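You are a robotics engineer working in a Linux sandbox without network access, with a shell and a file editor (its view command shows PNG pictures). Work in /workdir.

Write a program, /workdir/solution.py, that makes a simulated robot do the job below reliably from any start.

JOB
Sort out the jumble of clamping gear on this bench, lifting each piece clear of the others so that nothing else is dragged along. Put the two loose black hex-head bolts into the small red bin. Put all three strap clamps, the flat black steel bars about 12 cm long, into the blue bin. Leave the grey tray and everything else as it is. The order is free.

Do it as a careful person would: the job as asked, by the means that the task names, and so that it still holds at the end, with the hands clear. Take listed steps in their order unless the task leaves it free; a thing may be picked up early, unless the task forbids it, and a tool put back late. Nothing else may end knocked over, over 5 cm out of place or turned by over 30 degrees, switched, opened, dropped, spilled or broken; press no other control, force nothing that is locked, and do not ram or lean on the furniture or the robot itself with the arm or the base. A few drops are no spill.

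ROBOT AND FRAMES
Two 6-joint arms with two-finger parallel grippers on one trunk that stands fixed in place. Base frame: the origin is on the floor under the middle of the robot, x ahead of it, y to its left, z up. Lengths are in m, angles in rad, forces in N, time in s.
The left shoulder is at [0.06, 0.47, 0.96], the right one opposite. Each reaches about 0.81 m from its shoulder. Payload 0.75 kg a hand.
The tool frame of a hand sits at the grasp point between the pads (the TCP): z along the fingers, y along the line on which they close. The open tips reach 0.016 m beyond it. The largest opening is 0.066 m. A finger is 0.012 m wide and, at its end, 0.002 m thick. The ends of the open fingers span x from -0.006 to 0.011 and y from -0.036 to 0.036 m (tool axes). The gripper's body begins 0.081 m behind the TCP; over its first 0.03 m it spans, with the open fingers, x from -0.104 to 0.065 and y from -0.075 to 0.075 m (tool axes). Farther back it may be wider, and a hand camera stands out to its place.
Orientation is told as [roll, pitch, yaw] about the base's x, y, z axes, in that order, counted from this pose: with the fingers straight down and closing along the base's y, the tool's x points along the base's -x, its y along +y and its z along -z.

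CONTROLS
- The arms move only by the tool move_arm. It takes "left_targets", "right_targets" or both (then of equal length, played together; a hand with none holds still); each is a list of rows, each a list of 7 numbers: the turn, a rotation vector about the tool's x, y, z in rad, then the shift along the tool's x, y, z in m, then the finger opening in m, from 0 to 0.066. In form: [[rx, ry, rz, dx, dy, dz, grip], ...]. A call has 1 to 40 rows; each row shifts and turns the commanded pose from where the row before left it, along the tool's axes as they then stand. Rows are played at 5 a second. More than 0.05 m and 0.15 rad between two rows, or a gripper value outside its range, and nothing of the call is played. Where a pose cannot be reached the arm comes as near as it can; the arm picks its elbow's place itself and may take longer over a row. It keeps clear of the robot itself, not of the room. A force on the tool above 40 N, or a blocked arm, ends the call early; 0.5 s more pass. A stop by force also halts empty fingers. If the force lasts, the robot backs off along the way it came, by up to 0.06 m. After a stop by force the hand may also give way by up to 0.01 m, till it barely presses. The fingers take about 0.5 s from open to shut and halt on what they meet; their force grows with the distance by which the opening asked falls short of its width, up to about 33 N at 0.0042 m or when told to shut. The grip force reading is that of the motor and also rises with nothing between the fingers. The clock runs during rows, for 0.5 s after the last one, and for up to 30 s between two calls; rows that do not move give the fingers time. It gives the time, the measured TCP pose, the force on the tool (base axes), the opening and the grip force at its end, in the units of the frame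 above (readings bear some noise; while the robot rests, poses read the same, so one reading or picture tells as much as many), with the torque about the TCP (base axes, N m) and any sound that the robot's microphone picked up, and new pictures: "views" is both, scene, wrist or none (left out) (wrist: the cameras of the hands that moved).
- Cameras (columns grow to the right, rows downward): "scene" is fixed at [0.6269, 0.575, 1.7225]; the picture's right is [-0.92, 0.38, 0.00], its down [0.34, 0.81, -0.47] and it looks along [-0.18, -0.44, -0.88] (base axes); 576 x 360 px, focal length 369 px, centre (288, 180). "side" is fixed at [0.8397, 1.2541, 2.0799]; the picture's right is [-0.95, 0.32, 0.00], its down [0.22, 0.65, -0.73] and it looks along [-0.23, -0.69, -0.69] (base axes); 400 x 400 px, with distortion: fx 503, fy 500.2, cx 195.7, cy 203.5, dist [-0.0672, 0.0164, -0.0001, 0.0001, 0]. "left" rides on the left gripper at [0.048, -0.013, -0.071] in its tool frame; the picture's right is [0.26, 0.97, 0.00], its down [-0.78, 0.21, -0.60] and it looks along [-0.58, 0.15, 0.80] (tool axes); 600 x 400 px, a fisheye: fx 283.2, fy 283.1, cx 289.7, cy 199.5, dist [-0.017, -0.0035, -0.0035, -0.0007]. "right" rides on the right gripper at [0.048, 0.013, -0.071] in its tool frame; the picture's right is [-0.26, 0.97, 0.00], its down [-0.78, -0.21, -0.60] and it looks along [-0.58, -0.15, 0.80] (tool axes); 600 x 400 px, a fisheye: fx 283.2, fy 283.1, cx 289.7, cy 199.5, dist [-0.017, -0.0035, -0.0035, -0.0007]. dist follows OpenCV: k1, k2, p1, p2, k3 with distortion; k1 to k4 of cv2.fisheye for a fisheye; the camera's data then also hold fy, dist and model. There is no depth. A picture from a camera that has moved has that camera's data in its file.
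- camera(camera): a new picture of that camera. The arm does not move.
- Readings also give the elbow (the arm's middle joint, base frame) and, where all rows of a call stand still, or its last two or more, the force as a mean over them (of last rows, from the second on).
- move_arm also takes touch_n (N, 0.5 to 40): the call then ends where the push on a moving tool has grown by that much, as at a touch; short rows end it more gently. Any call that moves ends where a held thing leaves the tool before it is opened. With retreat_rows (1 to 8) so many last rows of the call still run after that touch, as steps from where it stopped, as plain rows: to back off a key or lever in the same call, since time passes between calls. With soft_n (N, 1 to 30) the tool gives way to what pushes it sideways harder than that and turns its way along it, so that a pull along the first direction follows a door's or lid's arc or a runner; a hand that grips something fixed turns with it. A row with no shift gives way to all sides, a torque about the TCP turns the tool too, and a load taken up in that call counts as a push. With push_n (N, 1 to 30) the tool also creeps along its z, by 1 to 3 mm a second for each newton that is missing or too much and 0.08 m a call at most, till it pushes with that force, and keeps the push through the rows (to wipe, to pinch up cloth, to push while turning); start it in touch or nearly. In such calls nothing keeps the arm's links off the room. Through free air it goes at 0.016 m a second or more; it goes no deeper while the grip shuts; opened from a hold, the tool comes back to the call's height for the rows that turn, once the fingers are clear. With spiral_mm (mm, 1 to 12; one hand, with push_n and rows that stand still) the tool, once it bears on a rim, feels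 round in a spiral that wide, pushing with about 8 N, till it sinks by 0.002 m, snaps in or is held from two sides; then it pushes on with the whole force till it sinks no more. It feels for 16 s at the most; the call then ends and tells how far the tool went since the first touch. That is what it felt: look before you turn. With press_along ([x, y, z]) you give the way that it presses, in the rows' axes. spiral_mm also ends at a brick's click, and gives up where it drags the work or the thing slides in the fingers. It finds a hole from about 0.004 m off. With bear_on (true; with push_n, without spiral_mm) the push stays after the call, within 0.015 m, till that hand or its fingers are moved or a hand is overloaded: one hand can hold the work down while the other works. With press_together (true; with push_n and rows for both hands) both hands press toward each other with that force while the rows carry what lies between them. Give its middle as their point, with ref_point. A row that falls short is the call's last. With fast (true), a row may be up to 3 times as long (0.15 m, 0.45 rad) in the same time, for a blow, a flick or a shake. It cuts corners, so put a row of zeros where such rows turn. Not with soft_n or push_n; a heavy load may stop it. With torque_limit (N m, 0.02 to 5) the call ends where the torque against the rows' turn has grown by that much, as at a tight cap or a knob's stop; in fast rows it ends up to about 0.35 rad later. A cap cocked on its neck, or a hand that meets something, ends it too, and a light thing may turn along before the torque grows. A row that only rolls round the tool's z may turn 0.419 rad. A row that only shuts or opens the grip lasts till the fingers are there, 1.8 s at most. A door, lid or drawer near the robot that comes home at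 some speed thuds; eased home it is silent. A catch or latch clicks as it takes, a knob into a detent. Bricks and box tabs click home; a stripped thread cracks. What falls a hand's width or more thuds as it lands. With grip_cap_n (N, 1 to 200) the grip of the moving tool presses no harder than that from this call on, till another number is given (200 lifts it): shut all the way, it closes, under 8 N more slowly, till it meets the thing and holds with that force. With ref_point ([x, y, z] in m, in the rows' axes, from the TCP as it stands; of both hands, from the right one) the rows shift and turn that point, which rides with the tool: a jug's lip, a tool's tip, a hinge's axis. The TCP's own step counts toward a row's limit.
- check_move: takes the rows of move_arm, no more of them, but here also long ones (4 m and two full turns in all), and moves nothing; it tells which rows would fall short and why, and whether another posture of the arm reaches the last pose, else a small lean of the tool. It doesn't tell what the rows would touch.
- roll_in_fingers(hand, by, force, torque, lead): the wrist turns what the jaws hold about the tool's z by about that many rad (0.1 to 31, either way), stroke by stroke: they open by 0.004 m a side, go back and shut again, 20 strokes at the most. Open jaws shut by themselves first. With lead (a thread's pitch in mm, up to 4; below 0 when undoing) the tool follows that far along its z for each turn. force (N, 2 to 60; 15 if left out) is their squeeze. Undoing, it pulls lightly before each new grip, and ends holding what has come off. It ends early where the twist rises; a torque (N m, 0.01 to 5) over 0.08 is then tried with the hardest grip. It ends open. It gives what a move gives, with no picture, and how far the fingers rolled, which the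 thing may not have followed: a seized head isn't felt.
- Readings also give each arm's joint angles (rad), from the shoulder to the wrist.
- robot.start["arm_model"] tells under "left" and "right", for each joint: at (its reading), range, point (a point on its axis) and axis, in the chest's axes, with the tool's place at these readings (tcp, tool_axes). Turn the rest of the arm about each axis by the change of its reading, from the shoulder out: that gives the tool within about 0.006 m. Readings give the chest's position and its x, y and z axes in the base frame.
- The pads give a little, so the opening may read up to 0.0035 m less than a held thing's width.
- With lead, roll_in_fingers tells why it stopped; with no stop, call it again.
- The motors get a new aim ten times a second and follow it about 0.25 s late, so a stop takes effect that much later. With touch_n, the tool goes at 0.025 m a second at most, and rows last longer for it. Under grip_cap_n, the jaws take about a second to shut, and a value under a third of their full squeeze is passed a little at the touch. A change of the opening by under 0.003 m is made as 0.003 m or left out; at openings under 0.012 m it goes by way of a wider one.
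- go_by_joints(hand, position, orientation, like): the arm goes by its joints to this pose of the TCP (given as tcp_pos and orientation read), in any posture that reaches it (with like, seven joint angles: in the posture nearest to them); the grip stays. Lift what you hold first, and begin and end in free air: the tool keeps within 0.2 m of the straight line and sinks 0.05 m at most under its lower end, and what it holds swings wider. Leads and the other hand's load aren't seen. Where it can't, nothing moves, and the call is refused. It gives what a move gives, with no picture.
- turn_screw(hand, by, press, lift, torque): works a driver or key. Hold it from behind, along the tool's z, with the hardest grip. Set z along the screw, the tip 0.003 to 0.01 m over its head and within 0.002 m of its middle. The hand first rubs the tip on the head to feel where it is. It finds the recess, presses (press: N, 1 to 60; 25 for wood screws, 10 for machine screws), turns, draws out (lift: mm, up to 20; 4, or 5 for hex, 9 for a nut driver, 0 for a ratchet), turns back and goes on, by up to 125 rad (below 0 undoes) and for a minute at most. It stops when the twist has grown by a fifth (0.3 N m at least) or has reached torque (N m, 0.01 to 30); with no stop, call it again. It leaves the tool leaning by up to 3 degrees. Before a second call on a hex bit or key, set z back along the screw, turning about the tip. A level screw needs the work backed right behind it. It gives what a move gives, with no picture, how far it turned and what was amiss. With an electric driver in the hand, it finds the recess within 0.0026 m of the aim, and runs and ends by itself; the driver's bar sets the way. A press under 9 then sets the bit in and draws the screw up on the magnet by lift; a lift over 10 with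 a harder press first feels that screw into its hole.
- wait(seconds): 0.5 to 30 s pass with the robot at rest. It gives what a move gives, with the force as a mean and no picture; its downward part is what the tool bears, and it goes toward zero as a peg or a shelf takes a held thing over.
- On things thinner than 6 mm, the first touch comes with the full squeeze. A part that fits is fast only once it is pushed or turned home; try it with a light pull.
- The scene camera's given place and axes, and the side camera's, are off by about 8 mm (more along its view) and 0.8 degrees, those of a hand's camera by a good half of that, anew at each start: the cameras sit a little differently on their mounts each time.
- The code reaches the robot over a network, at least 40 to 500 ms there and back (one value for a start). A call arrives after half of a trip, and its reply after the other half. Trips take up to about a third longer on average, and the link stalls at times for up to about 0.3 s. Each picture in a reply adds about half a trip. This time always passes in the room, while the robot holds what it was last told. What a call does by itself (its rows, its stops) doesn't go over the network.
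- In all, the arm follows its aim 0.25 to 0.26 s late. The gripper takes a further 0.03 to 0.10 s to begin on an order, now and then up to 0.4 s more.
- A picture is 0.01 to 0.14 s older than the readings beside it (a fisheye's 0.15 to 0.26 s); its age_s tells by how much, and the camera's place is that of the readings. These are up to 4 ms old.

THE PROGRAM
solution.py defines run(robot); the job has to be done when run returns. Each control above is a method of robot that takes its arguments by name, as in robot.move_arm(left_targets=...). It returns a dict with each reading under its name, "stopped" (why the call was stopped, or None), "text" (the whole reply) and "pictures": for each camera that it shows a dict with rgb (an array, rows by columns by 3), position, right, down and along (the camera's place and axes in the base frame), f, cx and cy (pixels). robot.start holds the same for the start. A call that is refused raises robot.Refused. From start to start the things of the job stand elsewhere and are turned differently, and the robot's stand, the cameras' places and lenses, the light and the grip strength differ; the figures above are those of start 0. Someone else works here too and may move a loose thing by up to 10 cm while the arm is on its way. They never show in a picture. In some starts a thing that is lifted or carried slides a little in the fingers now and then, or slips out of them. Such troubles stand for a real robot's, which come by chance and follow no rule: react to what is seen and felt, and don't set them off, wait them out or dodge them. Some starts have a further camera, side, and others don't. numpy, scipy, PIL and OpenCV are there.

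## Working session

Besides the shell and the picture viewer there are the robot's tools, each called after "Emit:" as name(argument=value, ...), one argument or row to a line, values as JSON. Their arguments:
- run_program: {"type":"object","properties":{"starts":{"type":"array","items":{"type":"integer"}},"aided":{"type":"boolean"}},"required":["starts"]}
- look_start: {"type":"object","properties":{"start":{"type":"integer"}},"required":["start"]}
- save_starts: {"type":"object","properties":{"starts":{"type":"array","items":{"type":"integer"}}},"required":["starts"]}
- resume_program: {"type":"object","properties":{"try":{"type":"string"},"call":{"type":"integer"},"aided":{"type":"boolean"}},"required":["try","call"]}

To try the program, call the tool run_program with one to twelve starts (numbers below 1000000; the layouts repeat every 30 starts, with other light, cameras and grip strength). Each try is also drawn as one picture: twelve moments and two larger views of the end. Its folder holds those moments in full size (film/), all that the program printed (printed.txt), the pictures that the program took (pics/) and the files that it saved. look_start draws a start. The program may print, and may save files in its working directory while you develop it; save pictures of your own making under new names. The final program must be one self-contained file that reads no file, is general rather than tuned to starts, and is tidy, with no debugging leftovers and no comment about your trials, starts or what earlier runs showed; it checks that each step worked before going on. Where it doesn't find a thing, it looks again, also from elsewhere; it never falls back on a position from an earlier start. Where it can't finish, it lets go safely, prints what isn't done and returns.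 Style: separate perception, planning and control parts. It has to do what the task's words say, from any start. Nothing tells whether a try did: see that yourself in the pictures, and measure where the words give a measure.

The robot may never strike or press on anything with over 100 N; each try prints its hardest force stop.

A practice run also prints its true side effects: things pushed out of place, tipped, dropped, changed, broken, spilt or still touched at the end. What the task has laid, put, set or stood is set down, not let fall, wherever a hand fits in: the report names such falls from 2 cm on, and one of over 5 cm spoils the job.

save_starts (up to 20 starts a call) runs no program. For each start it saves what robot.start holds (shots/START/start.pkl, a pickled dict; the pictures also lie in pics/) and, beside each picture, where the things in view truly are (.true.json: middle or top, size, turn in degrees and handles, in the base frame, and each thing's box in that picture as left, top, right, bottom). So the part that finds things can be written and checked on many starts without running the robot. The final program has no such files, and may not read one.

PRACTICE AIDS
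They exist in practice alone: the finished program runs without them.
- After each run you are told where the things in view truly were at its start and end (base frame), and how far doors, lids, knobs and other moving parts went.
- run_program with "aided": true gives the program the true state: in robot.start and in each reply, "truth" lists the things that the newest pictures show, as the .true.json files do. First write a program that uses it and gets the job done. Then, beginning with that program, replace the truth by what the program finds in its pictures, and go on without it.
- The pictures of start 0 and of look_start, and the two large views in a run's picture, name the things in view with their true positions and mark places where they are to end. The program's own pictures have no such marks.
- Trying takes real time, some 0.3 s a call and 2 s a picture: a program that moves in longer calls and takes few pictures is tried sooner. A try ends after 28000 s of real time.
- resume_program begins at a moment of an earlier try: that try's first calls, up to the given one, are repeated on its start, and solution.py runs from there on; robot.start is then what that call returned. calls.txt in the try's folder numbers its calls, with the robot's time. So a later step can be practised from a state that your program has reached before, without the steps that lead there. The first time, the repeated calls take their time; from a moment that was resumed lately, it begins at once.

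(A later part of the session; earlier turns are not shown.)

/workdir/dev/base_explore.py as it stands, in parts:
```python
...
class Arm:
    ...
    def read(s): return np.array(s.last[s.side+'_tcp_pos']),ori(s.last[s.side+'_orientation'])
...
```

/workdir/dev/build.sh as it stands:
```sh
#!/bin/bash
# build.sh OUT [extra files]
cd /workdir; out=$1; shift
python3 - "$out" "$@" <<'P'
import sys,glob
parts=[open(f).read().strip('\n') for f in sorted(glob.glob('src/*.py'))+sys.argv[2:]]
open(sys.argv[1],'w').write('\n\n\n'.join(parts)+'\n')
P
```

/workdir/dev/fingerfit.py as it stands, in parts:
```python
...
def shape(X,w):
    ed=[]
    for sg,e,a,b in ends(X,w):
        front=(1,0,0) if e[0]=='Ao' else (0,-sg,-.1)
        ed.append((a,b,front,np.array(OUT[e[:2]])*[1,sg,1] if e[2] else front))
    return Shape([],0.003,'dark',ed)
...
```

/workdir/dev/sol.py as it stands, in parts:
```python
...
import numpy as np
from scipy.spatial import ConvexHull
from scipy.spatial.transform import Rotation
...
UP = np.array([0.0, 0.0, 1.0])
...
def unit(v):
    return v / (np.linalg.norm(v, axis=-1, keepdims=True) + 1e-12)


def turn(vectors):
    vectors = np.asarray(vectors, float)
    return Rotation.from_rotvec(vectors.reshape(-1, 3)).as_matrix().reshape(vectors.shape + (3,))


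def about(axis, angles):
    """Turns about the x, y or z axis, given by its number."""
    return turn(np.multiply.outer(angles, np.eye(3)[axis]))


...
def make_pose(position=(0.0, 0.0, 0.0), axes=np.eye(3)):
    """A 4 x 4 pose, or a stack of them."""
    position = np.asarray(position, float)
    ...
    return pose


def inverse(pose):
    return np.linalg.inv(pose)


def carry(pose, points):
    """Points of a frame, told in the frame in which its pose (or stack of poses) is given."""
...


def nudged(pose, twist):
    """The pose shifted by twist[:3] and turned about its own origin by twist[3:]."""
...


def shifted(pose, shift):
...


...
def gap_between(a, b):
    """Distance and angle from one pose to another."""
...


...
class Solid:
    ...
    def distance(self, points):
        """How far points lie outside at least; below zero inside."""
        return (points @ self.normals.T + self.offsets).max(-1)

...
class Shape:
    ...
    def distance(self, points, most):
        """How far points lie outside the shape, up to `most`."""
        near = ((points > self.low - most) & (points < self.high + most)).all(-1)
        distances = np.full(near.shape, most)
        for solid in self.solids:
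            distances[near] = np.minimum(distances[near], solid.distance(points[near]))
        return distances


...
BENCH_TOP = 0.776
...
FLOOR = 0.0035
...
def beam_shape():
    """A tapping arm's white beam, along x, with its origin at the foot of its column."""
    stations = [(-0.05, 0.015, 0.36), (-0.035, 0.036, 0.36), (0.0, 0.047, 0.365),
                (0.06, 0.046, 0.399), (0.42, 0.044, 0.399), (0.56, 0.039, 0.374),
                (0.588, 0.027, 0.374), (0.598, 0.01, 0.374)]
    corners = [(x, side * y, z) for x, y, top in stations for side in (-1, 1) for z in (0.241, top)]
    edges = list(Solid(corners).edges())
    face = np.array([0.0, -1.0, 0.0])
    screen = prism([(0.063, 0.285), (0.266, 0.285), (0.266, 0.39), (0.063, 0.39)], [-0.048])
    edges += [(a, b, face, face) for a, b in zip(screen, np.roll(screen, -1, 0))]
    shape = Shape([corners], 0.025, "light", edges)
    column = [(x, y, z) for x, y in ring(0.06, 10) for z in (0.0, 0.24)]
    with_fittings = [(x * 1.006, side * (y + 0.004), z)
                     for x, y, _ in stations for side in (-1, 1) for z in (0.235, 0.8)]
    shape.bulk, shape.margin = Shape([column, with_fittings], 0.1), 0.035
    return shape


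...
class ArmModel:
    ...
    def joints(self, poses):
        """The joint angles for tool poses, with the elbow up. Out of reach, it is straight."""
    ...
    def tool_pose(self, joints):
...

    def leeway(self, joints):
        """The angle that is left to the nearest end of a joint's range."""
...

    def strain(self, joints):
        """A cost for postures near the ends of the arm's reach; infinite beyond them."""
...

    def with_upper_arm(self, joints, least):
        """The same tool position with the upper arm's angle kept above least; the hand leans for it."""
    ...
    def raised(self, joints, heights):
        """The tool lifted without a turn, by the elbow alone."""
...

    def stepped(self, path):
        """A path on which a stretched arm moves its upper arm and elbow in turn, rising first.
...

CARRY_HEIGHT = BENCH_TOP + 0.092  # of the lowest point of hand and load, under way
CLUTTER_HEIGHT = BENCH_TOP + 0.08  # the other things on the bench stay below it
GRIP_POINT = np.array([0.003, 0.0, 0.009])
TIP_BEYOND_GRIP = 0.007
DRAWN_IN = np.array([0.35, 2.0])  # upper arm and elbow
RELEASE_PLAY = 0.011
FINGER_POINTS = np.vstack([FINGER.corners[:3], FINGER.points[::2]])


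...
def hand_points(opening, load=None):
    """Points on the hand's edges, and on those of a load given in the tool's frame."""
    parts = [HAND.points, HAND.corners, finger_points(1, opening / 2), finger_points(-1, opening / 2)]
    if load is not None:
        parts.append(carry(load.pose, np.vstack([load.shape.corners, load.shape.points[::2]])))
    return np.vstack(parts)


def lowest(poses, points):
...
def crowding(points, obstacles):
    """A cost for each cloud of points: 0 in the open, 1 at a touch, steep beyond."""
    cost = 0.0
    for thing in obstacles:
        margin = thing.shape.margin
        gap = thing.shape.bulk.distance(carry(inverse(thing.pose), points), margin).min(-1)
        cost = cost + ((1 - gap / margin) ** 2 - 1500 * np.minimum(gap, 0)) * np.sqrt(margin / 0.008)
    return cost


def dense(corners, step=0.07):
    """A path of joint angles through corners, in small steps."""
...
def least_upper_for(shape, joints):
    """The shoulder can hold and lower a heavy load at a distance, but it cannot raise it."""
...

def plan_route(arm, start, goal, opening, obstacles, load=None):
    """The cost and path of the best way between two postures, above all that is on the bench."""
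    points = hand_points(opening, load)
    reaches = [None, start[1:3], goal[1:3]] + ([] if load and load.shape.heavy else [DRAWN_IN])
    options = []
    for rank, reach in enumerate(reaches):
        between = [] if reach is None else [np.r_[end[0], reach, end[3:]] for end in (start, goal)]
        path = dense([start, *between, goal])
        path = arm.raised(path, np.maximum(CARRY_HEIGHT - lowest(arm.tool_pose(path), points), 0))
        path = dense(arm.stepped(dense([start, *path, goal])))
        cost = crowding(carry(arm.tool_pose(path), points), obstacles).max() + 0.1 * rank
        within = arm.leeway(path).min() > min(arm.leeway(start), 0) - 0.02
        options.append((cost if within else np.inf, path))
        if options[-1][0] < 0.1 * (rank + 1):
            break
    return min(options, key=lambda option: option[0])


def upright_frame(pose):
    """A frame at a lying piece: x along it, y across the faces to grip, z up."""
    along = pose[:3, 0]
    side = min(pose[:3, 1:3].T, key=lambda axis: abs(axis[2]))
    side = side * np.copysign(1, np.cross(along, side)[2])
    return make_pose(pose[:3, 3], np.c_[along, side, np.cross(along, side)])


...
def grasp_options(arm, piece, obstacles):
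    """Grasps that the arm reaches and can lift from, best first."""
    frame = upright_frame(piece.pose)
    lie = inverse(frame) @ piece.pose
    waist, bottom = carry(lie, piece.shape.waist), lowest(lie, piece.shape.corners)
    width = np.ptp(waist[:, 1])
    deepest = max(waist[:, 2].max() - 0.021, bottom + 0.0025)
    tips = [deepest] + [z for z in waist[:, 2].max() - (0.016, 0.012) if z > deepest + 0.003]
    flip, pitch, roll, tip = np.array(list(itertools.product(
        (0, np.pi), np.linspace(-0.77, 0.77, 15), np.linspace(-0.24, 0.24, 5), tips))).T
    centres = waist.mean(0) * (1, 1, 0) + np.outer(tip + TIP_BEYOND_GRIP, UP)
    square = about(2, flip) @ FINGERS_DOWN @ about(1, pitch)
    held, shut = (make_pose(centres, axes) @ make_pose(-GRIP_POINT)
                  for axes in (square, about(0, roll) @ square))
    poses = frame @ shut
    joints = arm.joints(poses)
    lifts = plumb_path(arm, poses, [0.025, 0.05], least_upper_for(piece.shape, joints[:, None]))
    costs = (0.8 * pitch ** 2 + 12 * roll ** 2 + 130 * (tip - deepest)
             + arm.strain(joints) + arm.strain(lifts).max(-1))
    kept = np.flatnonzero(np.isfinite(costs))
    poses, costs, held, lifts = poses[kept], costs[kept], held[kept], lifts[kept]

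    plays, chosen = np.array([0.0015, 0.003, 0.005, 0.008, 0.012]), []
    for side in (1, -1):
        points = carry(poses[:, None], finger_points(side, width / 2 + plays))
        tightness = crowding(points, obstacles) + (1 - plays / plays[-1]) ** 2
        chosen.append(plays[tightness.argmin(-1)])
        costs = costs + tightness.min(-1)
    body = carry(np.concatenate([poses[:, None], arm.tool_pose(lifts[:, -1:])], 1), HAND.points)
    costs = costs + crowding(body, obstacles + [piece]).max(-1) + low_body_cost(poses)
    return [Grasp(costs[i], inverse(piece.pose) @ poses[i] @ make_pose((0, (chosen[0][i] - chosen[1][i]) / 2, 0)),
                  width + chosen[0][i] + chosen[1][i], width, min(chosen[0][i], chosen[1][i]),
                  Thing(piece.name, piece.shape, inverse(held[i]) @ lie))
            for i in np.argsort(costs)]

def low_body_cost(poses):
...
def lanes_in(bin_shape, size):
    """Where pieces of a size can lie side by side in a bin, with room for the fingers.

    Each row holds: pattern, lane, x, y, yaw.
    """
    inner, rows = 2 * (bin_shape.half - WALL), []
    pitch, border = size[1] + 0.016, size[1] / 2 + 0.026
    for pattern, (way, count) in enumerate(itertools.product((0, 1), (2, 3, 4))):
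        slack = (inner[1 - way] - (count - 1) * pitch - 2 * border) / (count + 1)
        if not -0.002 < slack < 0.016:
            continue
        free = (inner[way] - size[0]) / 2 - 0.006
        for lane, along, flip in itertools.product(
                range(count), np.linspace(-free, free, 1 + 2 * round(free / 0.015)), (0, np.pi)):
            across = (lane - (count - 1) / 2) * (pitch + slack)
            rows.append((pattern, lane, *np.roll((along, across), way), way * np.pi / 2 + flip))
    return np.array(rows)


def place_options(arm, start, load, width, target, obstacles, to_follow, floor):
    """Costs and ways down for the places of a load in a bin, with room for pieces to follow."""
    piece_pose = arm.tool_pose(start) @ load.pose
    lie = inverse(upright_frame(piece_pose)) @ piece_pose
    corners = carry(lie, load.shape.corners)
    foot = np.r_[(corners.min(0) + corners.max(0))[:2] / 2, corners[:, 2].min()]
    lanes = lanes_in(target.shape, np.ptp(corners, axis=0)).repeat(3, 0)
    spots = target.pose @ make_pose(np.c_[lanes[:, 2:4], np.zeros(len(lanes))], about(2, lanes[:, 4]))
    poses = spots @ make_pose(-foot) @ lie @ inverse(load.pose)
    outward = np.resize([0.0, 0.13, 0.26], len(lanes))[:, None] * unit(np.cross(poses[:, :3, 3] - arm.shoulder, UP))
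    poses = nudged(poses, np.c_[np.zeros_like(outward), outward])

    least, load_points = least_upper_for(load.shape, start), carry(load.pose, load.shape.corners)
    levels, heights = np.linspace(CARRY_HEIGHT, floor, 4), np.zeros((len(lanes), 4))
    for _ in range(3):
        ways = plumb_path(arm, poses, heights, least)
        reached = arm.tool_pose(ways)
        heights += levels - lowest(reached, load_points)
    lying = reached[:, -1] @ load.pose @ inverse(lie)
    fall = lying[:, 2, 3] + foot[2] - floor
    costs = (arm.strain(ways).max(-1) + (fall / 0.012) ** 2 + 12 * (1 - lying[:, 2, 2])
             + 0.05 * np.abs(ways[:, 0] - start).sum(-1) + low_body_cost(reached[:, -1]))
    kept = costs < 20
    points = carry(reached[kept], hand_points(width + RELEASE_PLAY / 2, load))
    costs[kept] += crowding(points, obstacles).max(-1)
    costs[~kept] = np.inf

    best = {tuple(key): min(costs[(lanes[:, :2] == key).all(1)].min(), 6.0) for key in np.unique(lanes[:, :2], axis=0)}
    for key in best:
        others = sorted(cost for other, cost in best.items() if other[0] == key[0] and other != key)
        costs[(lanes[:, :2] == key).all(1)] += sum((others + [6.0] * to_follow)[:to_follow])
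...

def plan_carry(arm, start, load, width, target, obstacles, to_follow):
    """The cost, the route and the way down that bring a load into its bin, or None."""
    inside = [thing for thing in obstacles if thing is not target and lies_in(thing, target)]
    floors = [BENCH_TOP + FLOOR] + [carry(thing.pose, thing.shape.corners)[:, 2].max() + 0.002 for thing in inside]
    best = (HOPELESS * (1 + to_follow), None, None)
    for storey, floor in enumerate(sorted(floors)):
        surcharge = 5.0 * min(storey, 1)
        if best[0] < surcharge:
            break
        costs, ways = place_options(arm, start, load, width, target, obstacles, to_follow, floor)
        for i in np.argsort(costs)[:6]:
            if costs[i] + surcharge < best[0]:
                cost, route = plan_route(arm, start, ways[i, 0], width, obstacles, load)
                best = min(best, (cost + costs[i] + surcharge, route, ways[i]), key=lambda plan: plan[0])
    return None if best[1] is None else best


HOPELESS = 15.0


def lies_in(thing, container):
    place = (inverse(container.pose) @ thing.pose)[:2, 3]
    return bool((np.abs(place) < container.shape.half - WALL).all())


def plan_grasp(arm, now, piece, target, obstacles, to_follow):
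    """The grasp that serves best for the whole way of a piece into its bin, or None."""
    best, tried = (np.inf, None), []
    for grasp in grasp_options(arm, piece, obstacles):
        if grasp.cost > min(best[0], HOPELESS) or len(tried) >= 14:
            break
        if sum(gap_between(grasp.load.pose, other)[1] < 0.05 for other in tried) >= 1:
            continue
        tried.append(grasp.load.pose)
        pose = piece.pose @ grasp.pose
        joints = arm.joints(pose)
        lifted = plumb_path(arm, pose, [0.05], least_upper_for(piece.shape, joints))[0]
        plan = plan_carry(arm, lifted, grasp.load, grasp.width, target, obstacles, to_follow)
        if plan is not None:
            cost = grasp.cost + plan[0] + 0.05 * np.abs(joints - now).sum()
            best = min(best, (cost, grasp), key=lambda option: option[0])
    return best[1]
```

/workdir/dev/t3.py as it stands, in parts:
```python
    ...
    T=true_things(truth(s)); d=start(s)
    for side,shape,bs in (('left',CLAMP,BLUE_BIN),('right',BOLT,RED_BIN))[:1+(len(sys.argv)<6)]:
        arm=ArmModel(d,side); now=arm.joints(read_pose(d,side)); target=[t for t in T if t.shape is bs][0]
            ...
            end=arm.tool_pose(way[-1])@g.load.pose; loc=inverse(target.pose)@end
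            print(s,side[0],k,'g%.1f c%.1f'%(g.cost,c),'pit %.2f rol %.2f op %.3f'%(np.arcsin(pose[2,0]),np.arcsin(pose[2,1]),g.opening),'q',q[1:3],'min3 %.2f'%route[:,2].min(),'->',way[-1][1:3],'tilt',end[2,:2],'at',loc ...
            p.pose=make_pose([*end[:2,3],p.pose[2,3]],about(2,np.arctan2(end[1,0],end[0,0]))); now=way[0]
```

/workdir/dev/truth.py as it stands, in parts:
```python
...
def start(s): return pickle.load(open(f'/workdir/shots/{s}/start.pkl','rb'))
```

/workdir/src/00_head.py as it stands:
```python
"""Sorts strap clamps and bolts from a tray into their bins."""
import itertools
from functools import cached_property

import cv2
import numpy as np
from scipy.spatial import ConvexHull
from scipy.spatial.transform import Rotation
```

```bash
cd /workdir && python3 - <<'EOF'
p='/workdir/src/10_geometry.py'; s=open(p).read()
s=s.replace('''    return turn(np.multiply.outer(angles, np.eye(3)[axis]))
''','''    axes, i, j = np.zeros(np.shape(angles) + (3, 3)), (axis + 1) % 3, (axis + 2) % 3
    axes[..., axis, axis] = 1.0
    axes[..., i, i] = axes[..., j, j] = np.cos(angles)
    axes[..., j, i], axes[..., i, j] = np.sin(angles), -np.sin(angles)
    return axes
''')
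s=s.replace('''        near = ((points > self.low - most) & (points < self.high + most)).all(-1)
        distances = np.full(near.shape, most)
        for solid in self.solids:
            distances[near] = np.minimum(distances[near], solid.distance(points[near]))
        return distances
''','''        near = np.abs(points - (self.low + self.high) / 2) < (self.high - self.low) / 2 + most
        near = near[..., 0] & near[..., 1] & near[..., 2]
        distances, close = np.full(near.shape, most), points[near]
        distances[near] = np.min([solid.distance(close) for solid in self.solids], 0, initial=most)
        return distances
''')
s=s.replace("return (points @ self.normals.T + self.offsets).max(-1)","return (self.normals @ points.T + self.offsets[:, None]).max(0)")
open(p,'w').write(s)

p='/workdir/src/65_plan.py'; s=open(p).read()
s=s.replace('''    cost = 0.0
    for thing in obstacles:
        margin = thing.shape.margin
        gap = thing.shape.bulk.distance(carry(inverse(thing.pose), points), margin).min(-1)
        cost = cost + ((1 - gap / margin) ** 2 - 1500 * np.minimum(gap, 0)) * np.sqrt(margin / 0.008)
    return cost
''','''    cost, flat = np.zeros(points.shape[:-2]), points.reshape(-1, 3)
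    columns = np.ascontiguousarray(flat.T)
    for thing in obstacles:
        bulk, margin = thing.shape.bulk, thing.shape.margin
        corners = carry(thing.pose, bulk.corners).T
        near = ((columns > corners.min(1, keepdims=True) - margin)
                & (columns < corners.max(1, keepdims=True) + margin)).all(0)
        gaps = np.full(len(flat), margin)
        gaps[near] = bulk.distance(carry(inverse(thing.pose), flat[near]), margin)
        gap = gaps.reshape(points.shape[:-1]).min(-1)
        cost += ((1 - gap / margin) ** 2 - 1500 * np.minimum(gap, 0)) * margin / 0.008
    return cost
''')
s=s.replace('''
HOPELESS = 15.0

''','').replace("RELEASE_PLAY = 0.011\n","RELEASE_PLAY = 0.011\nHOPELESS = 15.0  # a plan of this cost is not tried\n")
a=s.index("    flip, pitch, roll, tip = np"); b=s.index("    square = about")
s=s[:a]+'''    steep = 0.24 if piece.shape.heavy else 0.4  # a flat face, unlike a shank, tips under a sideways lean
    flip, pitch, roll, tip, station = np.array(list(itertools.product(
        (0, np.pi), np.linspace(-0.77, 0.77, 15), np.linspace(-steep, steep, 5), tips,
        (-0.015, 0, 0.015) if piece.shape.heavy else [0]))).T
    centres = waist.mean(0) * (1, 1, 0) + np.c_[station, 0 * tip, tip + TIP_BEYOND_GRIP]
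'''+s[b:]
s=s.replace("costs = (0.8 * pitch ** 2 + 12 * roll ** 2 + 130 * (tip - deepest)\n","costs = (0.8 * pitch ** 2 + 0.7 * (roll / steep) ** 2 + 130 * (tip - deepest) + 70 * np.abs(station)\n")
s=s.replace('''        tightness = crowding(points, obstacles) + (1 - plays / plays[-1]) ** 2
''','''        grounded = np.maximum(frame[2, 3] + bottom + 0.001 - points[..., 2].min(-1), 0)
        tightness = crowding(points, obstacles) + (1 - plays / plays[-1]) ** 2 + (grounded / 0.004) ** 2
''')
s=s.replace('''    Each row holds: pattern, lane, x, y, yaw.''','''    Each row holds: pattern, lane, x, y, yaw. The lanes of one pattern fit beside each other.''')
a=s.index("    lanes = lanes_in(target"); b=s.index("    lying = reached[:, -1]")
s=s[:a]+'''    lanes = lanes_in(target.shape, np.ptp(corners, axis=0)).repeat(6, 0)
    lean, slant = np.resize(list(itertools.product((0.0, 0.13, 0.26), (0, 1))), (len(lanes), 2)).T
    spots = target.pose @ make_pose(np.c_[lanes[:, 2:4], 0 * lean], about(2, lanes[:, 4]))
    outward = spots[:, :3, 3] - arm.shoulder
    poses = nudged(spots @ make_pose(-foot) @ lie @ inverse(load.pose),
                   np.c_[0 * outward, lean[:, None] * unit(np.cross(outward, UP))])

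    # A slanted way enters over the pattern's nearest spot and shifts across under the rim.
    nearest = np.where(lanes[:, :1] == lanes[:, 0], np.linalg.norm(outward, axis=1), np.inf).argmin(1)
    entry = slant[:, None] * (outward[nearest] - outward)
    poses = shifted(poses[:, None], entry[:, None] * np.array([[1.0], [0.7], [0.0], [0.0]]))
    levels = np.array([CARRY_HEIGHT, CARRY_HEIGHT - 0.02, max(CARRY_HEIGHT - 0.04, floor), floor])
    least, load_points = least_upper_for(load.shape, start), carry(load.pose, load.shape.corners)
    reached = poses
    for _ in range(3):
        poses = shifted(poses, np.multiply.outer(levels - lowest(reached, load_points), UP))
        ways = arm.with_upper_arm(arm.joints(poses), least)
        reached = arm.tool_pose(ways)
'''+s[b:]
s=s.replace("+ 0.05 * np.abs(ways[:, 0] - start).sum(-1) + low_body_cost(reached[:, -1]))","+ 0.3 * slant + 0.05 * np.abs(ways[:, 0] - start).sum(-1) + low_body_cost(reached[:, -1]))")
s=s.replace("kept = costs < 20","kept = costs < min(costs.min() + 4, HOPELESS)")
s=s.replace('''        if sum(gap_between(grasp.load.pose, other)[1] < 0.05 for other in tried) >= 1:
''','''        if any(np.less(gap_between(grasp.load.pose, other), (0.012, 0.05)).all() for other in tried):
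''').replace("or len(tried) >= 14:","or (len(tried) >= 8 and best[0] < grasp.cost + 1.5 + to_follow):")
open(p,'w').write(s)
EOF
dev/build.sh dev/sol.py; cd dev; sed -i "s/'pit %.2f rol %.2f op %.3f'%(/'st %.0f pit %.2f rol %.2f op %.3f'%(1e3*carry(g.pose,GRIP_POINT[None])[0,0],/" t3.py; (python3 t3.py 0 8 17 27 > /tmp/a &  python3 t3.py 2 5 18 19 28 29 > /tmp/b; wait); cat /tmp/a /tmp/b | sed "s/'parts': [0-9-]*,*//"
```

```text
0 l 0 g0.4 c3.2 st -0 pit 0.33 rol -0.12 op 0.044 q [1.09 0.83] min3 0.47 -> [1.09 0.82] tilt [-0.    0.04] at [ 0.02 -0.04] -180 { 'beam': 30} 3.7s
0 l 1 g0.1 c1.6 st -0 pit 0.33 rol 0.00 op 0.044 q [0.99 1.03] min3 0.69 -> [1.09 0.84] tilt [0. 0.] at [-0.03 -0.  ] 180 {} 3.2s
0 l 2 g1.0 c2.8 st 0 pit -0.33 rol 0.00 op 0.044 q [0.93 1.13] min3 0.72 -> [1.12 0.76] tilt [0.07 0.11] at [-0.04  0.04] 0 { 'beam': 16} 24.0s
0 r 0 g1.3 c3.0 st 5 pit 0.24 rol -0.20 op 0.039 q [1.17 0.7 ] min3 0.52 -> [0.66 1.69] tilt [0. 0.] at [-0.02  0.  ] 90 {'rejec': 2, 'beam': 15} 2.7s
0 r 1 g0.5 c0.8 st 5 pit 0.19 rol 0.00 op 0.039 q [0.89 1.24] min3 1.07 -> [0.82 1.36] tilt [0. 0.] at [0.02 0.  ] 90 {'rejec': 3} 1.6s
8 l 0 g3.1 c11.3 st 15 pit -0.53 rol 0.24 op 0.044 q [1.23 0.63] min3 0.21 -> [1.23 0.51] tilt [ 0.17 -0.05] at [0.03 0.04] 0 { 'beam': 21} 6.9s
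8 l 1 g1.6 c3.6 st 15 pit 0.44 rol -0.12 op 0.044 q [1.11 0.82] min3 0.33 -> [1.2  0.65] tilt [ 0. -0.] at [0.01 0.  ] 0 {} 9.8s
8 l 2 g1.4 c1.9 st 0 pit 0.33 rol 0.12 op 0.044 q [1.12 0.78] min3 0.40 -> [1.22 0.57] tilt [-0. -0.] at [ 0.04 -0.04] -180 {} 1.1s
8 r 0 g1.8 c2.4 st 5 pit 0.35 rol -0.20 op 0.035 q [1.24 0.58] min3 0.40 -> [0.85 1.33] tilt [-0.13 -0.03] at [-0.02  0.01] -90 {'rejec': 2, 'beam': 21} 1.3s
8 r 1 g0.4 c0.8 st 5 pit 0.30 rol 0.00 op 0.039 q [0.86 1.33] min3 1.16 -> [0.74 1.54] tilt [-0. -0.] at [ 0.02 -0.02] 90 {'rejec': 2, 'beam': 29} 1.0s
17 l 0 g1.1 c14.3 st 15 pit 0.33 rol 0.00 op 0.044 q [0.98 1.04] min3 0.69 -> [1.17 0.69] tilt [-0.12 -0.05] at [ 0.03 -0.04] 0 { 'beam': 4} 11.8s
17 l 1 g1.2 c10.7 st 15 pit 0.44 rol 0.00 op 0.044 q [0.82 1.39] min3 0.81 -> [1.06 0.91] tilt [0. 0.] at [0.03 0.04] 0 { 'beam': 7} 24.4s
17 l 2 g2.1 c8.8 st -15 pit 0.44 rol 0.00 op 0.044 q [0.79 1.45] min3 0.85 -> [1.17 0.69] tilt [0. 0.] at [ 0.02 -0.  ] 180 { 'beam': 0} 55.8s
17 r 0 g1.1 c2.8 st 5 pit 0.24 rol -0.20 op 0.039 q [1.04 0.96] min3 0.79 -> [0.63 1.75] tilt [-0.  0.] at [-0.02  0.01] -90 {'rejec': 2, 'beam': 15} 1.0s
17 r 1 g0.5 c0.8 st 5 pit 0.30 rol 0.00 op 0.039 q [0.75 1.53] min3 1.36 -> [0.61 1.77] tilt [-0.  0.] at [0.02 0.02] -90 {'rejec': 2} 0.9s
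27 l 0 g0.1 c3.2 st -0 pit 0.33 rol 0.00 op 0.044 q [1.02 0.97] min3 0.61 -> [1.02 0.97] tilt [-0.01 -0.01] at [0.   0.04] -180 { 'beam': 22} 3.0s
27 l 1 g0.0 c1.6 st 0 pit -0.22 rol 0.00 op 0.044 q [0.93 1.1 ] min3 0.75 -> [0.93 1.1 ] tilt [-0.08  0.02] at [-0.01 -0.04] -180 {} 2.9s
27 l 2 g1.0 c1.1 st 0 pit 0.22 rol 0.00 op 0.044 q [0.85 1.26] min3 0.90 -> [0.85 1.26] tilt [ 0.08 -0.02] at [ 0.03 -0.  ] 0 { 'beam': 34} 4.2s
27 r 0 g1.1 c2.8 st 5 pit 0.24 rol -0.20 op 0.039 q [1.04 0.96] min3 0.79 -> [0.63 1.76] tilt [ 0. -0.] at [ 0.02 -0.01] 90 {'rejec': 3, 'beam': 15} 1.5s
27 r 1 g0.5 c0.8 st 5 pit 0.30 rol 0.00 op 0.039 q [0.75 1.53] min3 1.36 -> [0.67 1.67] tilt [ 0. -0.] at [-0.02 -0.02] 90 {'rejec': 2} 0.9s
2 l 0 g0.2 c22.9 st 0 pit 0.44 rol 0.00 op 0.044 q [0.98 1.07] min3 0.69 -> [1.13 0.79] tilt [-0.   -0.26] at [-0.06 -0.01] 90 { 'beam': 4} 15.3s
2 l 1 g1.6 c12.3 st 15 pit 0.55 rol 0.00 op 0.044 q [0.81 1.46] min3 1.00 -> [0.88 1.16] tilt [-0. -0.] at [-0.03  0.04] 180 { 'beam': 13} 29.9s
2 l 2 g2.4 c9.0 st -15 pit 0.55 rol 0.00 op 0.044 q [0.78 1.51] min3 1.05 -> [0.82 1.31] tilt [ 0.13 -0.01] at [-0.04 -0.04] 0 { 'beam': 15} 45.3s
5 left 0 NONE
5 l 1 g2.4 c14.6 st 15 pit 0.66 rol 0.00 op 0.044 q [0.58 1.98] min3 1.25 -> [0.91 1.3 ] tilt [-0. -0.] at [-0.05 -0.01] 90 { 'beam': 3} 37.4s
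5 l 2 g2.0 c8.1 st -15 pit 0.33 rol 0.00 op 0.044 q [0.56 1.83] min3 1.38 -> [0.79 1.4 ] tilt [-0.  0.] at [-0.02  0.04] 0 { 'beam': 4} 21.1s
18 l 0 g3.1 c9.3 st 15 pit 0.53 rol -0.24 op 0.044 q [1.22 0.66] min3 0.31 -> [1.23 0.62] tilt [-0.  0.] at [-0.02 -0.  ] -90 {} 0.9s
18 l 1 g0.9 c3.3 st 0 pit 0.55 rol 0.00 op 0.044 q [1.18 0.71] min3 0.37 -> [1.21 0.66] tilt [0. 0.] at [ 0.02 -0.  ] -90 {} 0.6s
18 l 2 g1.4 c1.8 st 0 pit 0.33 rol 0.12 op 0.044 q [1.12 0.78] min3 0.35 -> [1.16 0.71] tilt [0.12 0.04] at [ 0.06 -0.01] 90 {} 0.4s
19 l 0 g0.6 c18.5 st 0 pit 0.22 rol -0.12 op 0.044 q [1.15 0.69] min3 0.37 -> [1.21 0.59] tilt [-0.03 -0.26] at [-0.03 -0.03] 180 { 'beam': 15} 6.1s
19 l 1 g1.6 c11.5 st 15 pit 0.55 rol 0.00 op 0.044 q [0.9  1.27] min3 0.70 -> [1.01 0.91] tilt [-0. -0.] at [-0.02 -0.  ] -90 { 'beam': 4} 14.0s
19 l 2 g1.0 c4.2 st -0 pit 0.44 rol 0.00 op 0.044 q [0.89 1.24] min3 0.82 -> [1.15 0.76] tilt [ 0.13 -0.03] at [ 0.05 -0.01] 90 { 'beam': 13} 12.8s
28 l 0 g1.1 c13.2 st 15 pit 0.22 rol 0.00 op 0.044 q [1.03 0.93] min3 0.60 -> [1.03 0.93] tilt [-0.06 -0.02] at [ 0.06 -0.  ] -90 { 'beam': 8} 7.4s
28 l 1 g1.6 c5.5 st 15 pit 0.55 rol 0.00 op 0.044 q [0.81 1.46] min3 1.03 -> [1.   1.08] tilt [ 0. -0.] at [ 0.02 -0.  ] -90 { 'beam': 15} 15.1s
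28 l 2 g1.4 c6.9 st 0 pit 0.55 rol 0.00 op 0.044 q [0.8  1.47] min3 1.06 -> [0.9  1.16] tilt [ 0.13 -0.22] at [ 0.04 -0.03] -179 { 'beam': 24} 23.4s
29 l 0 g2.1 c7.7 st 15 pit 0.33 rol -0.12 op 0.044 q [1.21 0.59] min3 0.28 -> [1.34 0.36] tilt [-0.15 -0.21] at [ 0.03 -0.04] -1 { 'beam': 24} 3.5s
29 l 1 g1.2 c3.0 st 15 pit 0.33 rol 0.00 op 0.044 q [1.08 0.85] min3 0.42 -> [1.21 0.59] tilt [-0.  0.] at [0.03 0.04] 0 {} 2.2s
29 l 2 g1.0 c3.3 st -0 pit 0.44 rol 0.00 op 0.044 q [1.02 1.  ] min3 0.41 -> [1.25 0.56] tilt [0.08 0.1 ] at [ 0.04 -0.  ] 180 { 'beam': 18} 6.6s
```

```bash
cd /workdir && python3 - <<'EOF'
p='/workdir/src/20_models.py'; s=open(p).read()
s=s.replace("0.1), 0.035","0.1), 0.03").replace("(0.235, 0.8)","(0.239, 0.8)")
open(p,'w').write(s)
p='/workdir/src/65_plan.py'; s=open(p).read()
s=s.replace("CARRY_HEIGHT = BENCH_TOP + 0.092  # of the lowest point of hand and load, under way\n",
"CARRY_HEIGHTS = BENCH_TOP + np.array([0.084, 0.097, 0.112])  # of the lowest point of hand and load\nHEIGHT_COSTS = np.array([0.9, 0.3, 0.0])\n")
a=s.index("def plan_route"); b=s.index("def upright_frame")
s=s[:a]+'''def plan_route(arm, start, goal, opening, obstacles, load=None):
    """The cost and path of the best way between two postures, above all that is on the bench."""
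    points = hand_points(opening, load)
    reaches = [None, start[1:3], goal[1:3]] + ([] if load and load.shape.heavy else [DRAWN_IN])
    best = (np.inf, None)
    for rank, reach in enumerate(reaches):
        if best[0] < 0.15 * rank:
            break
        between = [] if reach is None else [np.r_[end[0], reach, end[3:]] for end in (start, goal)]
        path = dense([start, *between, goal])
        rises = np.maximum(CARRY_HEIGHTS - lowest(arm.tool_pose(path), points)[:, None], 0)
        layers = arm.raised(path[:, None].repeat(len(CARRY_HEIGHTS), 1), rises)
        costs = HEIGHT_COSTS + arm.strain(layers) + crowding(carry(arm.tool_pose(layers), points[::3]), obstacles)
        path = layers[np.arange(len(path)), minimum_filter1d(costs.argmin(1), 3)]
        path = dense(arm.stepped(dense([start, *path, goal])))
        cost = crowding(carry(arm.tool_pose(path), points), obstacles).max() + 0.15 * rank
        if cost < best[0] and arm.leeway(path).min() > min(arm.leeway(start), 0) - 0.02:
            best = cost, path
    return best


'''+s[b:]
s=s.replace("for pattern, (way, count) in enumerate(itertools.product((0, 1), (2, 3, 4))):","for pattern, (way, count, skew) in enumerate(itertools.product((0, 1), (2, 3, 4), (0, -0.17, 0.17))):")
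s=s.replace("way * np.pi / 2 + flip))","way * np.pi / 2 + flip + skew))").replace("round(free / 0.015)","round(free / 0.025)")
s=s.replace("levels = np.array([CARRY_HEIGHT, CARRY_HEIGHT - 0.02, max(CARRY_HEIGHT - 0.04, floor), floor])","levels = np.maximum(CARRY_HEIGHTS[0] - np.array([0.0, 0.017, 0.034, 1.0]), floor)")
a=s.index("    kept = costs < min("); b=s.index("def plan_carry")
s=s[:a]+'''    points, kept = hand_points(width + RELEASE_PLAY / 2, load), costs < min(costs.min() + 4, HOPELESS)
    rough = np.full(len(lanes), np.inf)
    rough[kept] = costs[kept] + crowding(carry(reached[kept, ::3], points[::6]), obstacles).max(-1)
    keys, lane_of = np.unique(lanes[:, :2], axis=0, return_inverse=True)
    order = np.argsort(rough)[:kept.sum()]
    kept = np.concatenate([order[lane_of[order] == lane][:3] for lane in range(len(keys))])
    costs = costs[kept] + crowding(carry(reached[kept], points), obstacles).max(-1)

    lane_costs = np.array([costs[lane_of[kept] == lane].min(initial=8.0) for lane in range(len(keys))])
    for lane, key in enumerate(keys):
        others = sorted(lane_costs[(keys[:, 0] == key[0]) & (keys[:, 1] != key[1])])
        costs[lane_of[kept] == lane] += 0.5 * sum((others + [8.0] * to_follow)[:to_follow])
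    return costs, ways[kept]


'''+s[b:]
a=s.index("def plan_carry"); b=s.index("def lies_in")
s=s[:a]+'''def plan_carry(arm, start, load, width, target, obstacles, to_follow):
    """The cost, the route and the way down that bring a load into its bin, or None.

    Only where the bin's floor has no room is the load laid on what is there already.
    """
    tops = [carry(thing.pose, thing.shape.corners)[:, 2].max() + 0.002
            for thing in obstacles if thing.shape is load.shape and lies_in(thing, target)]
    for storey, floor in enumerate([BENCH_TOP + FLOOR] + sorted(tops)[-1:]):
        costs, ways = place_options(arm, start, load, width, target, obstacles, to_follow, floor)
        best = (HOPELESS, None, None)
        for i in np.argsort(costs)[:8]:
            if costs[i] < best[0] - 1.5:
                cost, route = plan_route(arm, start, ways[i, 0], width, obstacles, load)
                best = min(best, (cost + costs[i], route, ways[i]), key=lambda plan: plan[0])
        if best[1] is not None:
            return best[0] + storey * HOPELESS, *best[1:]
    return None


'''+s[b:]
s=s.replace("or (len(tried) >= 8 and best[0] < grasp.cost + 1.5 + to_follow):","or best[0] < grasp.cost + 0.35 * len(tried) < HOPELESS:")
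open(p,'w').write(s)
p='/workdir/src/00_head.py'; s=open(p).read()
s=s.replace("from scipy.spatial import ConvexHull","from scipy.ndimage import minimum_filter1d\nfrom scipy.spatial import ConvexHull")
open(p,'w').write(s)
EOF
dev/build.sh dev/sol.py; cd dev; sed -i "s/len(sys.argv)<6/len(sys.argv)<3/" t3.py; export OMP_NUM_THREADS=1 OPENBLAS_NUM_THREADS=1; (python3 t3.py 0 8 17 15 23 > /tmp/a &  python3 t3.py 2 5 19 28 29 > /tmp/b; wait); cat /tmp/a /tmp/b | sed "s/'parts': [0-9-]*,*//"
```

```text
0 l 0 g0.4 c2.1 st -0 pit 0.33 rol -0.12 op 0.044 q [1.09 0.83] min3 0.43 -> [1.09 0.82] tilt [-0.02  0.02] at [-0.03 -0.  ] -180 { 'beam': 24} 0.7s
0 l 1 g0.1 c1.6 st -0 pit 0.33 rol 0.00 op 0.044 q [0.99 1.03] min3 0.62 -> [0.99 1.02] tilt [0.02 0.03] at [-0.03 -0.04] 180 {} 0.5s
0 l 2 g0.9 c1.6 st 0 pit 0.22 rol 0.00 op 0.044 q [0.96 1.06] min3 0.64 -> [1.19 0.61] tilt [ 0.11 -0.07] at [ 0.06 -0.01] 80 { 'beam': 25} 1.1s
8 l 0 g3.1 c7.7 st 15 pit -0.53 rol 0.24 op 0.044 q [1.23 0.63] min3 0.21 -> [1.23 0.6 ] tilt [ 0.01 -0.  ] at [-0. -0.] 0 { 'beam': 19} 3.6s
8 l 1 g1.1 c3.0 st -0 pit 0.32 rol -0.24 op 0.044 q [1.15 0.73] min3 0.29 -> [1.21 0.6 ] tilt [-0.13  0.03] at [0.03 0.04] 0 {} 0.5s
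8 l 2 g1.3 c1.3 st -0 pit 0.44 rol 0.00 op 0.044 q [1.14 0.76] min3 0.35 -> [1.14 0.76] tilt [0.01 0.01] at [ 0.04 -0.04] -170 {} 0.2s
17 l 0 g1.1 c5.0 st 15 pit 0.33 rol 0.00 op 0.044 q [0.98 1.04] min3 0.63 -> [1.04 0.94] tilt [-0.12 -0.04] at [0.03 0.04] 0 { 'beam': 11} 1.2s
17 l 1 g0.2 c4.8 st 0 pit 0.44 rol 0.00 op 0.044 q [0.85 1.33] min3 0.83 -> [1.07 0.91] tilt [-0.13 -0.02] at [ 0.03 -0.  ] 10 { 'beam': 12} 2.0s
17 l 2 g2.5 c21.4 st 0 pit -0.77 rol 0.00 op 0.044 q [0.82 1.55] min3 0.95 -> [1.05 0.98] tilt [ 0.14 -0.22] at [ 0.06 -0.01] -99 { 'beam': 5} 29.8s
15 l 0 g0.5 c4.0 st 0 pit 0.55 rol 0.00 op 0.044 q [0.87 1.34] min3 0.93 -> [0.94 1.19] tilt [-0. -0.] at [ 0.06 -0.  ] -100 { 'beam': 14} 2.0s
15 l 1 g0.1 c3.8 st -0 pit 0.33 rol 0.00 op 0.044 q [0.77 1.44] min3 0.94 -> [0.99 1.02] tilt [0. 0.] at [ 0.06 -0.  ] -100 { 'beam': 12} 3.1s
15 l 2 g0.9 c4.6 st -0 pit 0.11 rol 0.00 op 0.044 q [0.78 1.37] min3 0.95 -> [1.01 0.94] tilt [ 0.21 -0.15] at [-0.03 -0.04] 171 { 'beam': 6} 3.9s
23 l 0 g1.0 c3.5 st 0 pit 0.44 rol -0.12 op 0.044 q [1.2  0.64] min3 0.28 -> [1.2  0.63] tilt [0.02 0.08] at [0.03 0.04] 0 { 'beam': 32} 1.1s
23 l 1 g0.3 c2.4 st -0 pit 0.33 rol -0.12 op 0.044 q [1.07 0.88] min3 0.47 -> [1.15 0.72] tilt [-0.06 -0.11] at [ 0.03 -0.  ] 10 {} 0.5s
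23 l 2 g1.0 c1.4 st -0 pit 0.44 rol 0.00 op 0.044 q [1.02 1.  ] min3 0.47 -> [1.19 0.65] tilt [-0.  0.] at [-0.06 -0.  ] -100 { 'beam': 19} 0.5s
2 l 0 g1.1 c4.1 st 15 pit 0.33 rol 0.00 op 0.044 q [0.98 1.04] min3 0.63 -> [1.05 0.9 ] tilt [0. 0.] at [-0.03 -0.  ] 170 { 'beam': 14} 1.8s
2 l 1 g0.2 c3.4 st 0 pit 0.44 rol 0.00 op 0.044 q [0.85 1.33] min3 0.84 -> [1.05 0.95] tilt [-0. -0.] at [-0.03 -0.  ] 170 { 'beam': 16} 2.2s
2 l 2 g1.0 c3.7 st -0 pit 0.44 rol 0.00 op 0.044 q [0.81 1.41] min3 0.82 -> [1.08 0.9 ] tilt [ 0.13 -0.02] at [-0.    0.04] 10 { 'beam': 13} 3.8s
5 l 0 g1.6 c13.3 st 15 pit 0.55 rol 0.00 op 0.044 q [0.66 1.75] min3 1.29 -> [0.88 1.34] tilt [-0.07 -0.11] at [-0.02 -0.01] 100 { 'beam': 0} 11.2s
5 l 1 g0.6 c11.4 st 0 pit 0.55 rol 0.00 op 0.044 q [0.59 1.87] min3 1.28 -> [0.76 1.6 ] tilt [-0.16 -0.21] at [-0.06 -0.01] 99 { 'beam': 8} 7.4s
5 l 2 g2.0 c11.9 st -15 pit 0.33 rol 0.00 op 0.044 q [0.56 1.83] min3 1.33 -> [0.75 1.48] tilt [-0.  0.] at [-0.04  0.04] 0 { 'beam': 7} 8.4s
19 l 0 g0.9 c14.2 st 0 pit -0.66 rol 0.00 op 0.044 q [1.07 0.97] min3 0.29 -> [1.34 0.44] tilt [-0.03 -0.26] at [-0.03 -0.03] 180 { 'beam': 19} 10.0s
19 l 1 g0.2 c7.1 st 0 pit 0.44 rol 0.00 op 0.044 q [0.95 1.13] min3 0.70 -> [1.17 0.72] tilt [-0.13  0.01] at [ 0.06 -0.  ] -100 { 'beam': -18} 3.4s
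19 l 2 g1.0 c3.7 st -0 pit 0.44 rol 0.00 op 0.044 q [0.89 1.24] min3 0.51 -> [1.17 0.7 ] tilt [-0.  0.] at [-0.06 -0.01] 100 { 'beam': 16} 1.5s
28 l 0 g0.2 c4.9 st 0 pit 0.44 rol 0.00 op 0.044 q [0.98 1.07] min3 0.65 -> [1.02 0.99] tilt [ 0. -0.] at [ 0.05 -0.  ] -90 { 'beam': 12} 2.0s
28 l 1 g0.2 c2.6 st 0 pit 0.44 rol 0.00 op 0.044 q [0.85 1.33] min3 0.86 -> [1.1  0.84] tilt [0. 0.] at [-0. -0.] -80 { 'beam': 18} 1.8s
28 l 2 g1.0 c6.3 st -0 pit 0.22 rol 0.00 op 0.044 q [1.08 0.82] min3 0.40 -> [1.14 0.7 ] tilt [-0.  0.] at [ 0.05 -0.  ] -80 { 'beam': 3} 5.9s
29 l 0 g2.1 c4.5 st 15 pit 0.33 rol -0.12 op 0.044 q [1.21 0.59] min3 0.26 -> [1.21 0.59] tilt [-0.02  0.02] at [0.03 0.04] 0 { 'beam': 33} 2.4s
29 l 1 g0.2 c3.3 st 0 pit 0.44 rol 0.00 op 0.044 q [1.08 0.89] min3 0.47 -> [1.19 0.67] tilt [-0.1  -0.09] at [ 0.03 -0.  ] 9 { 'beam': 23} 0.6s
29 l 2 g1.0 c4.3 st -0 pit 0.44 rol 0.00 op 0.044 q [1.02 1.  ] min3 0.45 -> [1.25 0.59] tilt [0.18 0.18] at [ 0.04 -0.04] -171 { 'beam': 16} 1.3s
```

```bash
cd /workdir && python3 - <<'EOF'
p='/workdir/src/65_plan.py'; s=open(p).read()
s=s.replace('''        parts.append(carry(load.pose, np.vstack([load.shape.corners, load.shape.points[::2]])))
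''','''        spine = np.linspace(load.shape.low, load.shape.high, 14) * (1, 0, 0)
        parts.append(carry(load.pose, np.vstack([load.shape.corners, load.shape.points[::2], spine])))
''')
s=s.replace("(0, -0.17, 0.17))):","np.linspace(-0.34, 0.34, 5))):")
s=s.replace('''    points, kept = hand_points(width''','''    costs[np.ptp(ways, axis=1).max(-1) > 1.0] = np.inf
    points, kept = hand_points(width''')
open(p,'w').write(s)
EOF
dev/build.sh dev/sol.py; cd dev; export OMP_NUM_THREADS=1 OPENBLAS_NUM_THREADS=1; (python3 t3.py 17 15 28 > /tmp/a &  python3 t3.py 2 5 19 > /tmp/b; wait); cat /tmp/a /tmp/b | sed "s/'parts': [0-9-]*,*//"; python3 -m cProfile -s tottime t3.py 2 2 2| sed -n 14,26p
```

```text
17 l 0 g1.1 c5.0 st 15 pit 0.33 rol 0.00 op 0.044 q [0.98 1.04] min3 0.63 -> [1.04 0.94] tilt [-0.12 -0.04] at [0.03 0.04] 0 { 'beam': 11} 1.8s
17 l 1 g0.2 c4.8 st 0 pit 0.44 rol 0.00 op 0.044 q [0.85 1.33] min3 0.83 -> [1.07 0.91] tilt [-0.13 -0.02] at [ 0.03 -0.  ] 10 { 'beam': 12} 2.8s
17 l 2 g3.5 c16.2 st -0 pit 0.77 rol 0.00 op 0.044 q [0.82 1.56] min3 0.88 -> [1.06 0.91] tilt [-0. -0.] at [ 0.06 -0.  ] -109 { 'beam': 19} 34.6s
15 l 0 g0.5 c4.0 st 0 pit 0.55 rol 0.00 op 0.044 q [0.87 1.34] min3 0.93 -> [0.94 1.19] tilt [-0. -0.] at [ 0.06 -0.  ] -100 { 'beam': 14} 3.9s
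15 l 1 g0.1 c3.3 st -0 pit 0.33 rol 0.00 op 0.044 q [0.77 1.44] min3 0.98 -> [1.05 0.9 ] tilt [-0.11 -0.07] at [-0.02 -0.  ] -80 { 'beam': 15} 3.9s
15 l 2 g0.9 c5.5 st 0 pit 0.11 rol 0.00 op 0.044 q [0.9  1.16] min3 0.76 -> [1.06 0.84] tilt [-0.11 -0.06] at [ 0.02 -0.  ] -80 { 'beam': 6} 6.6s
28 l 0 g0.2 c4.9 st 0 pit 0.44 rol 0.00 op 0.044 q [0.98 1.07] min3 0.65 -> [1.02 0.99] tilt [ 0. -0.] at [ 0.05 -0.  ] -90 { 'beam': 12} 3.2s
28 l 1 g0.2 c2.9 st 0 pit 0.44 rol 0.00 op 0.044 q [0.85 1.33] min3 0.79 -> [1.08 0.87] tilt [0. 0.] at [-0. -0.] -71 { 'beam': 13} 2.8s
28 l 2 g1.5 c6.5 st 0 pit 0.33 rol -0.12 op 0.044 q [1.1  0.81] min3 0.33 -> [1.22 0.58] tilt [-0.12 -0.04] at [-0.06 -0.  ] -71 { 'beam': 4} 7.4s
2 l 0 g0.2 c3.9 st 0 pit 0.44 rol 0.00 op 0.044 q [0.98 1.07] min3 0.65 -> [1.06 0.91] tilt [0. 0.] at [-0.03 -0.  ] 161 { 'beam': 11} 1.9s
2 l 1 g0.2 c3.3 st 0 pit 0.44 rol 0.00 op 0.044 q [0.85 1.33] min3 0.83 -> [1.06 0.92] tilt [-0. -0.] at [-0.03 -0.04] 161 { 'beam': 16} 3.2s
2 l 2 g0.9 c6.0 st -0 pit 0.33 rol 0.00 op 0.044 q [0.83 1.34] min3 0.67 -> [1.1  0.82] tilt [ 0. -0.] at [-0.04  0.04] 10 { 'beam': 12} 7.7s
5 l 0 g1.6 c13.3 st 15 pit 0.55 rol 0.00 op 0.044 q [0.66 1.75] min3 1.29 -> [0.88 1.34] tilt [-0.07 -0.11] at [-0.02 -0.01] 100 { 'beam': 0} 17.8s
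5 l 1 g0.2 c9.5 st 0 pit 0.44 rol 0.00 op 0.044 q [0.6 1.8] min3 1.26 -> [0.75 1.53] tilt [-0.09 -0.09] at [-0.06 -0.01] 109 { 'beam': 5} 9.5s
5 l 2 g1.0 c17.3 st -0 pit 0.44 rol 0.00 op 0.044 q [0.58 1.84] min3 1.33 -> [0.66 1.52] tilt [-0.  0.] at [-0.04  0.04] -10 { 'beam': 11} 30.4s
19 l 0 g0.3 c3.4 st 0 pit 0.44 rol 0.00 op 0.044 q [1.12 0.8 ] min3 0.40 -> [1.21 0.61] tilt [ 0. -0.] at [-0.02 -0.  ] -109 { 'beam': 16} 1.7s
19 l 1 g0.2 c4.0 st 0 pit 0.44 rol 0.00 op 0.044 q [0.95 1.13] min3 0.44 -> [1.24 0.56] tilt [0. 0.] at [ 0.02 -0.  ] -109 { 'beam': 15} 1.9s
19 l 2 g1.0 c3.9 st -0 pit 0.44 rol 0.00 op 0.044 q [0.89 1.24] min3 0.54 -> [1.16 0.74] tilt [ 0.13 -0.03] at [ 0.06 -0.01] 90 { 'beam': 12} 3.1s
   ncalls  tottime  percall  cumtime  percall filename:lineno(function)
     5487    6.541    0.001   23.635    0.004 sol.py:710(crowding)
    43950    4.957    0.000   10.665    0.000 sol.py:140(distance)
    94917    4.893    0.000    5.098    0.000 sol.py:54(carry)
   803985    3.787    0.000    3.787    0.000 {method 'reduce' of 'numpy.ufunc' objects}
   126381    3.735    0.000    4.882    0.000 sol.py:92(distance)
   116034    3.460    0.000    3.668    0.000 sol.py:29(about)
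   214023    2.375    0.000    3.911    0.000 function_base.py:26(linspace)
    14820    1.090    0.000    3.273    0.000 sol.py:612(tool_axes)
      183    0.951    0.005   19.529    0.107 sol.py:843(place_options)
     7236    0.773    0.000    1.646    0.000 sol.py:605(with_wrist)
      681    0.762    0.001    2.927    0.004 sol.py:635(with_upper_arm)
     7650    0.669    0.000    5.220    0.001 sol.py:726(dense)
```

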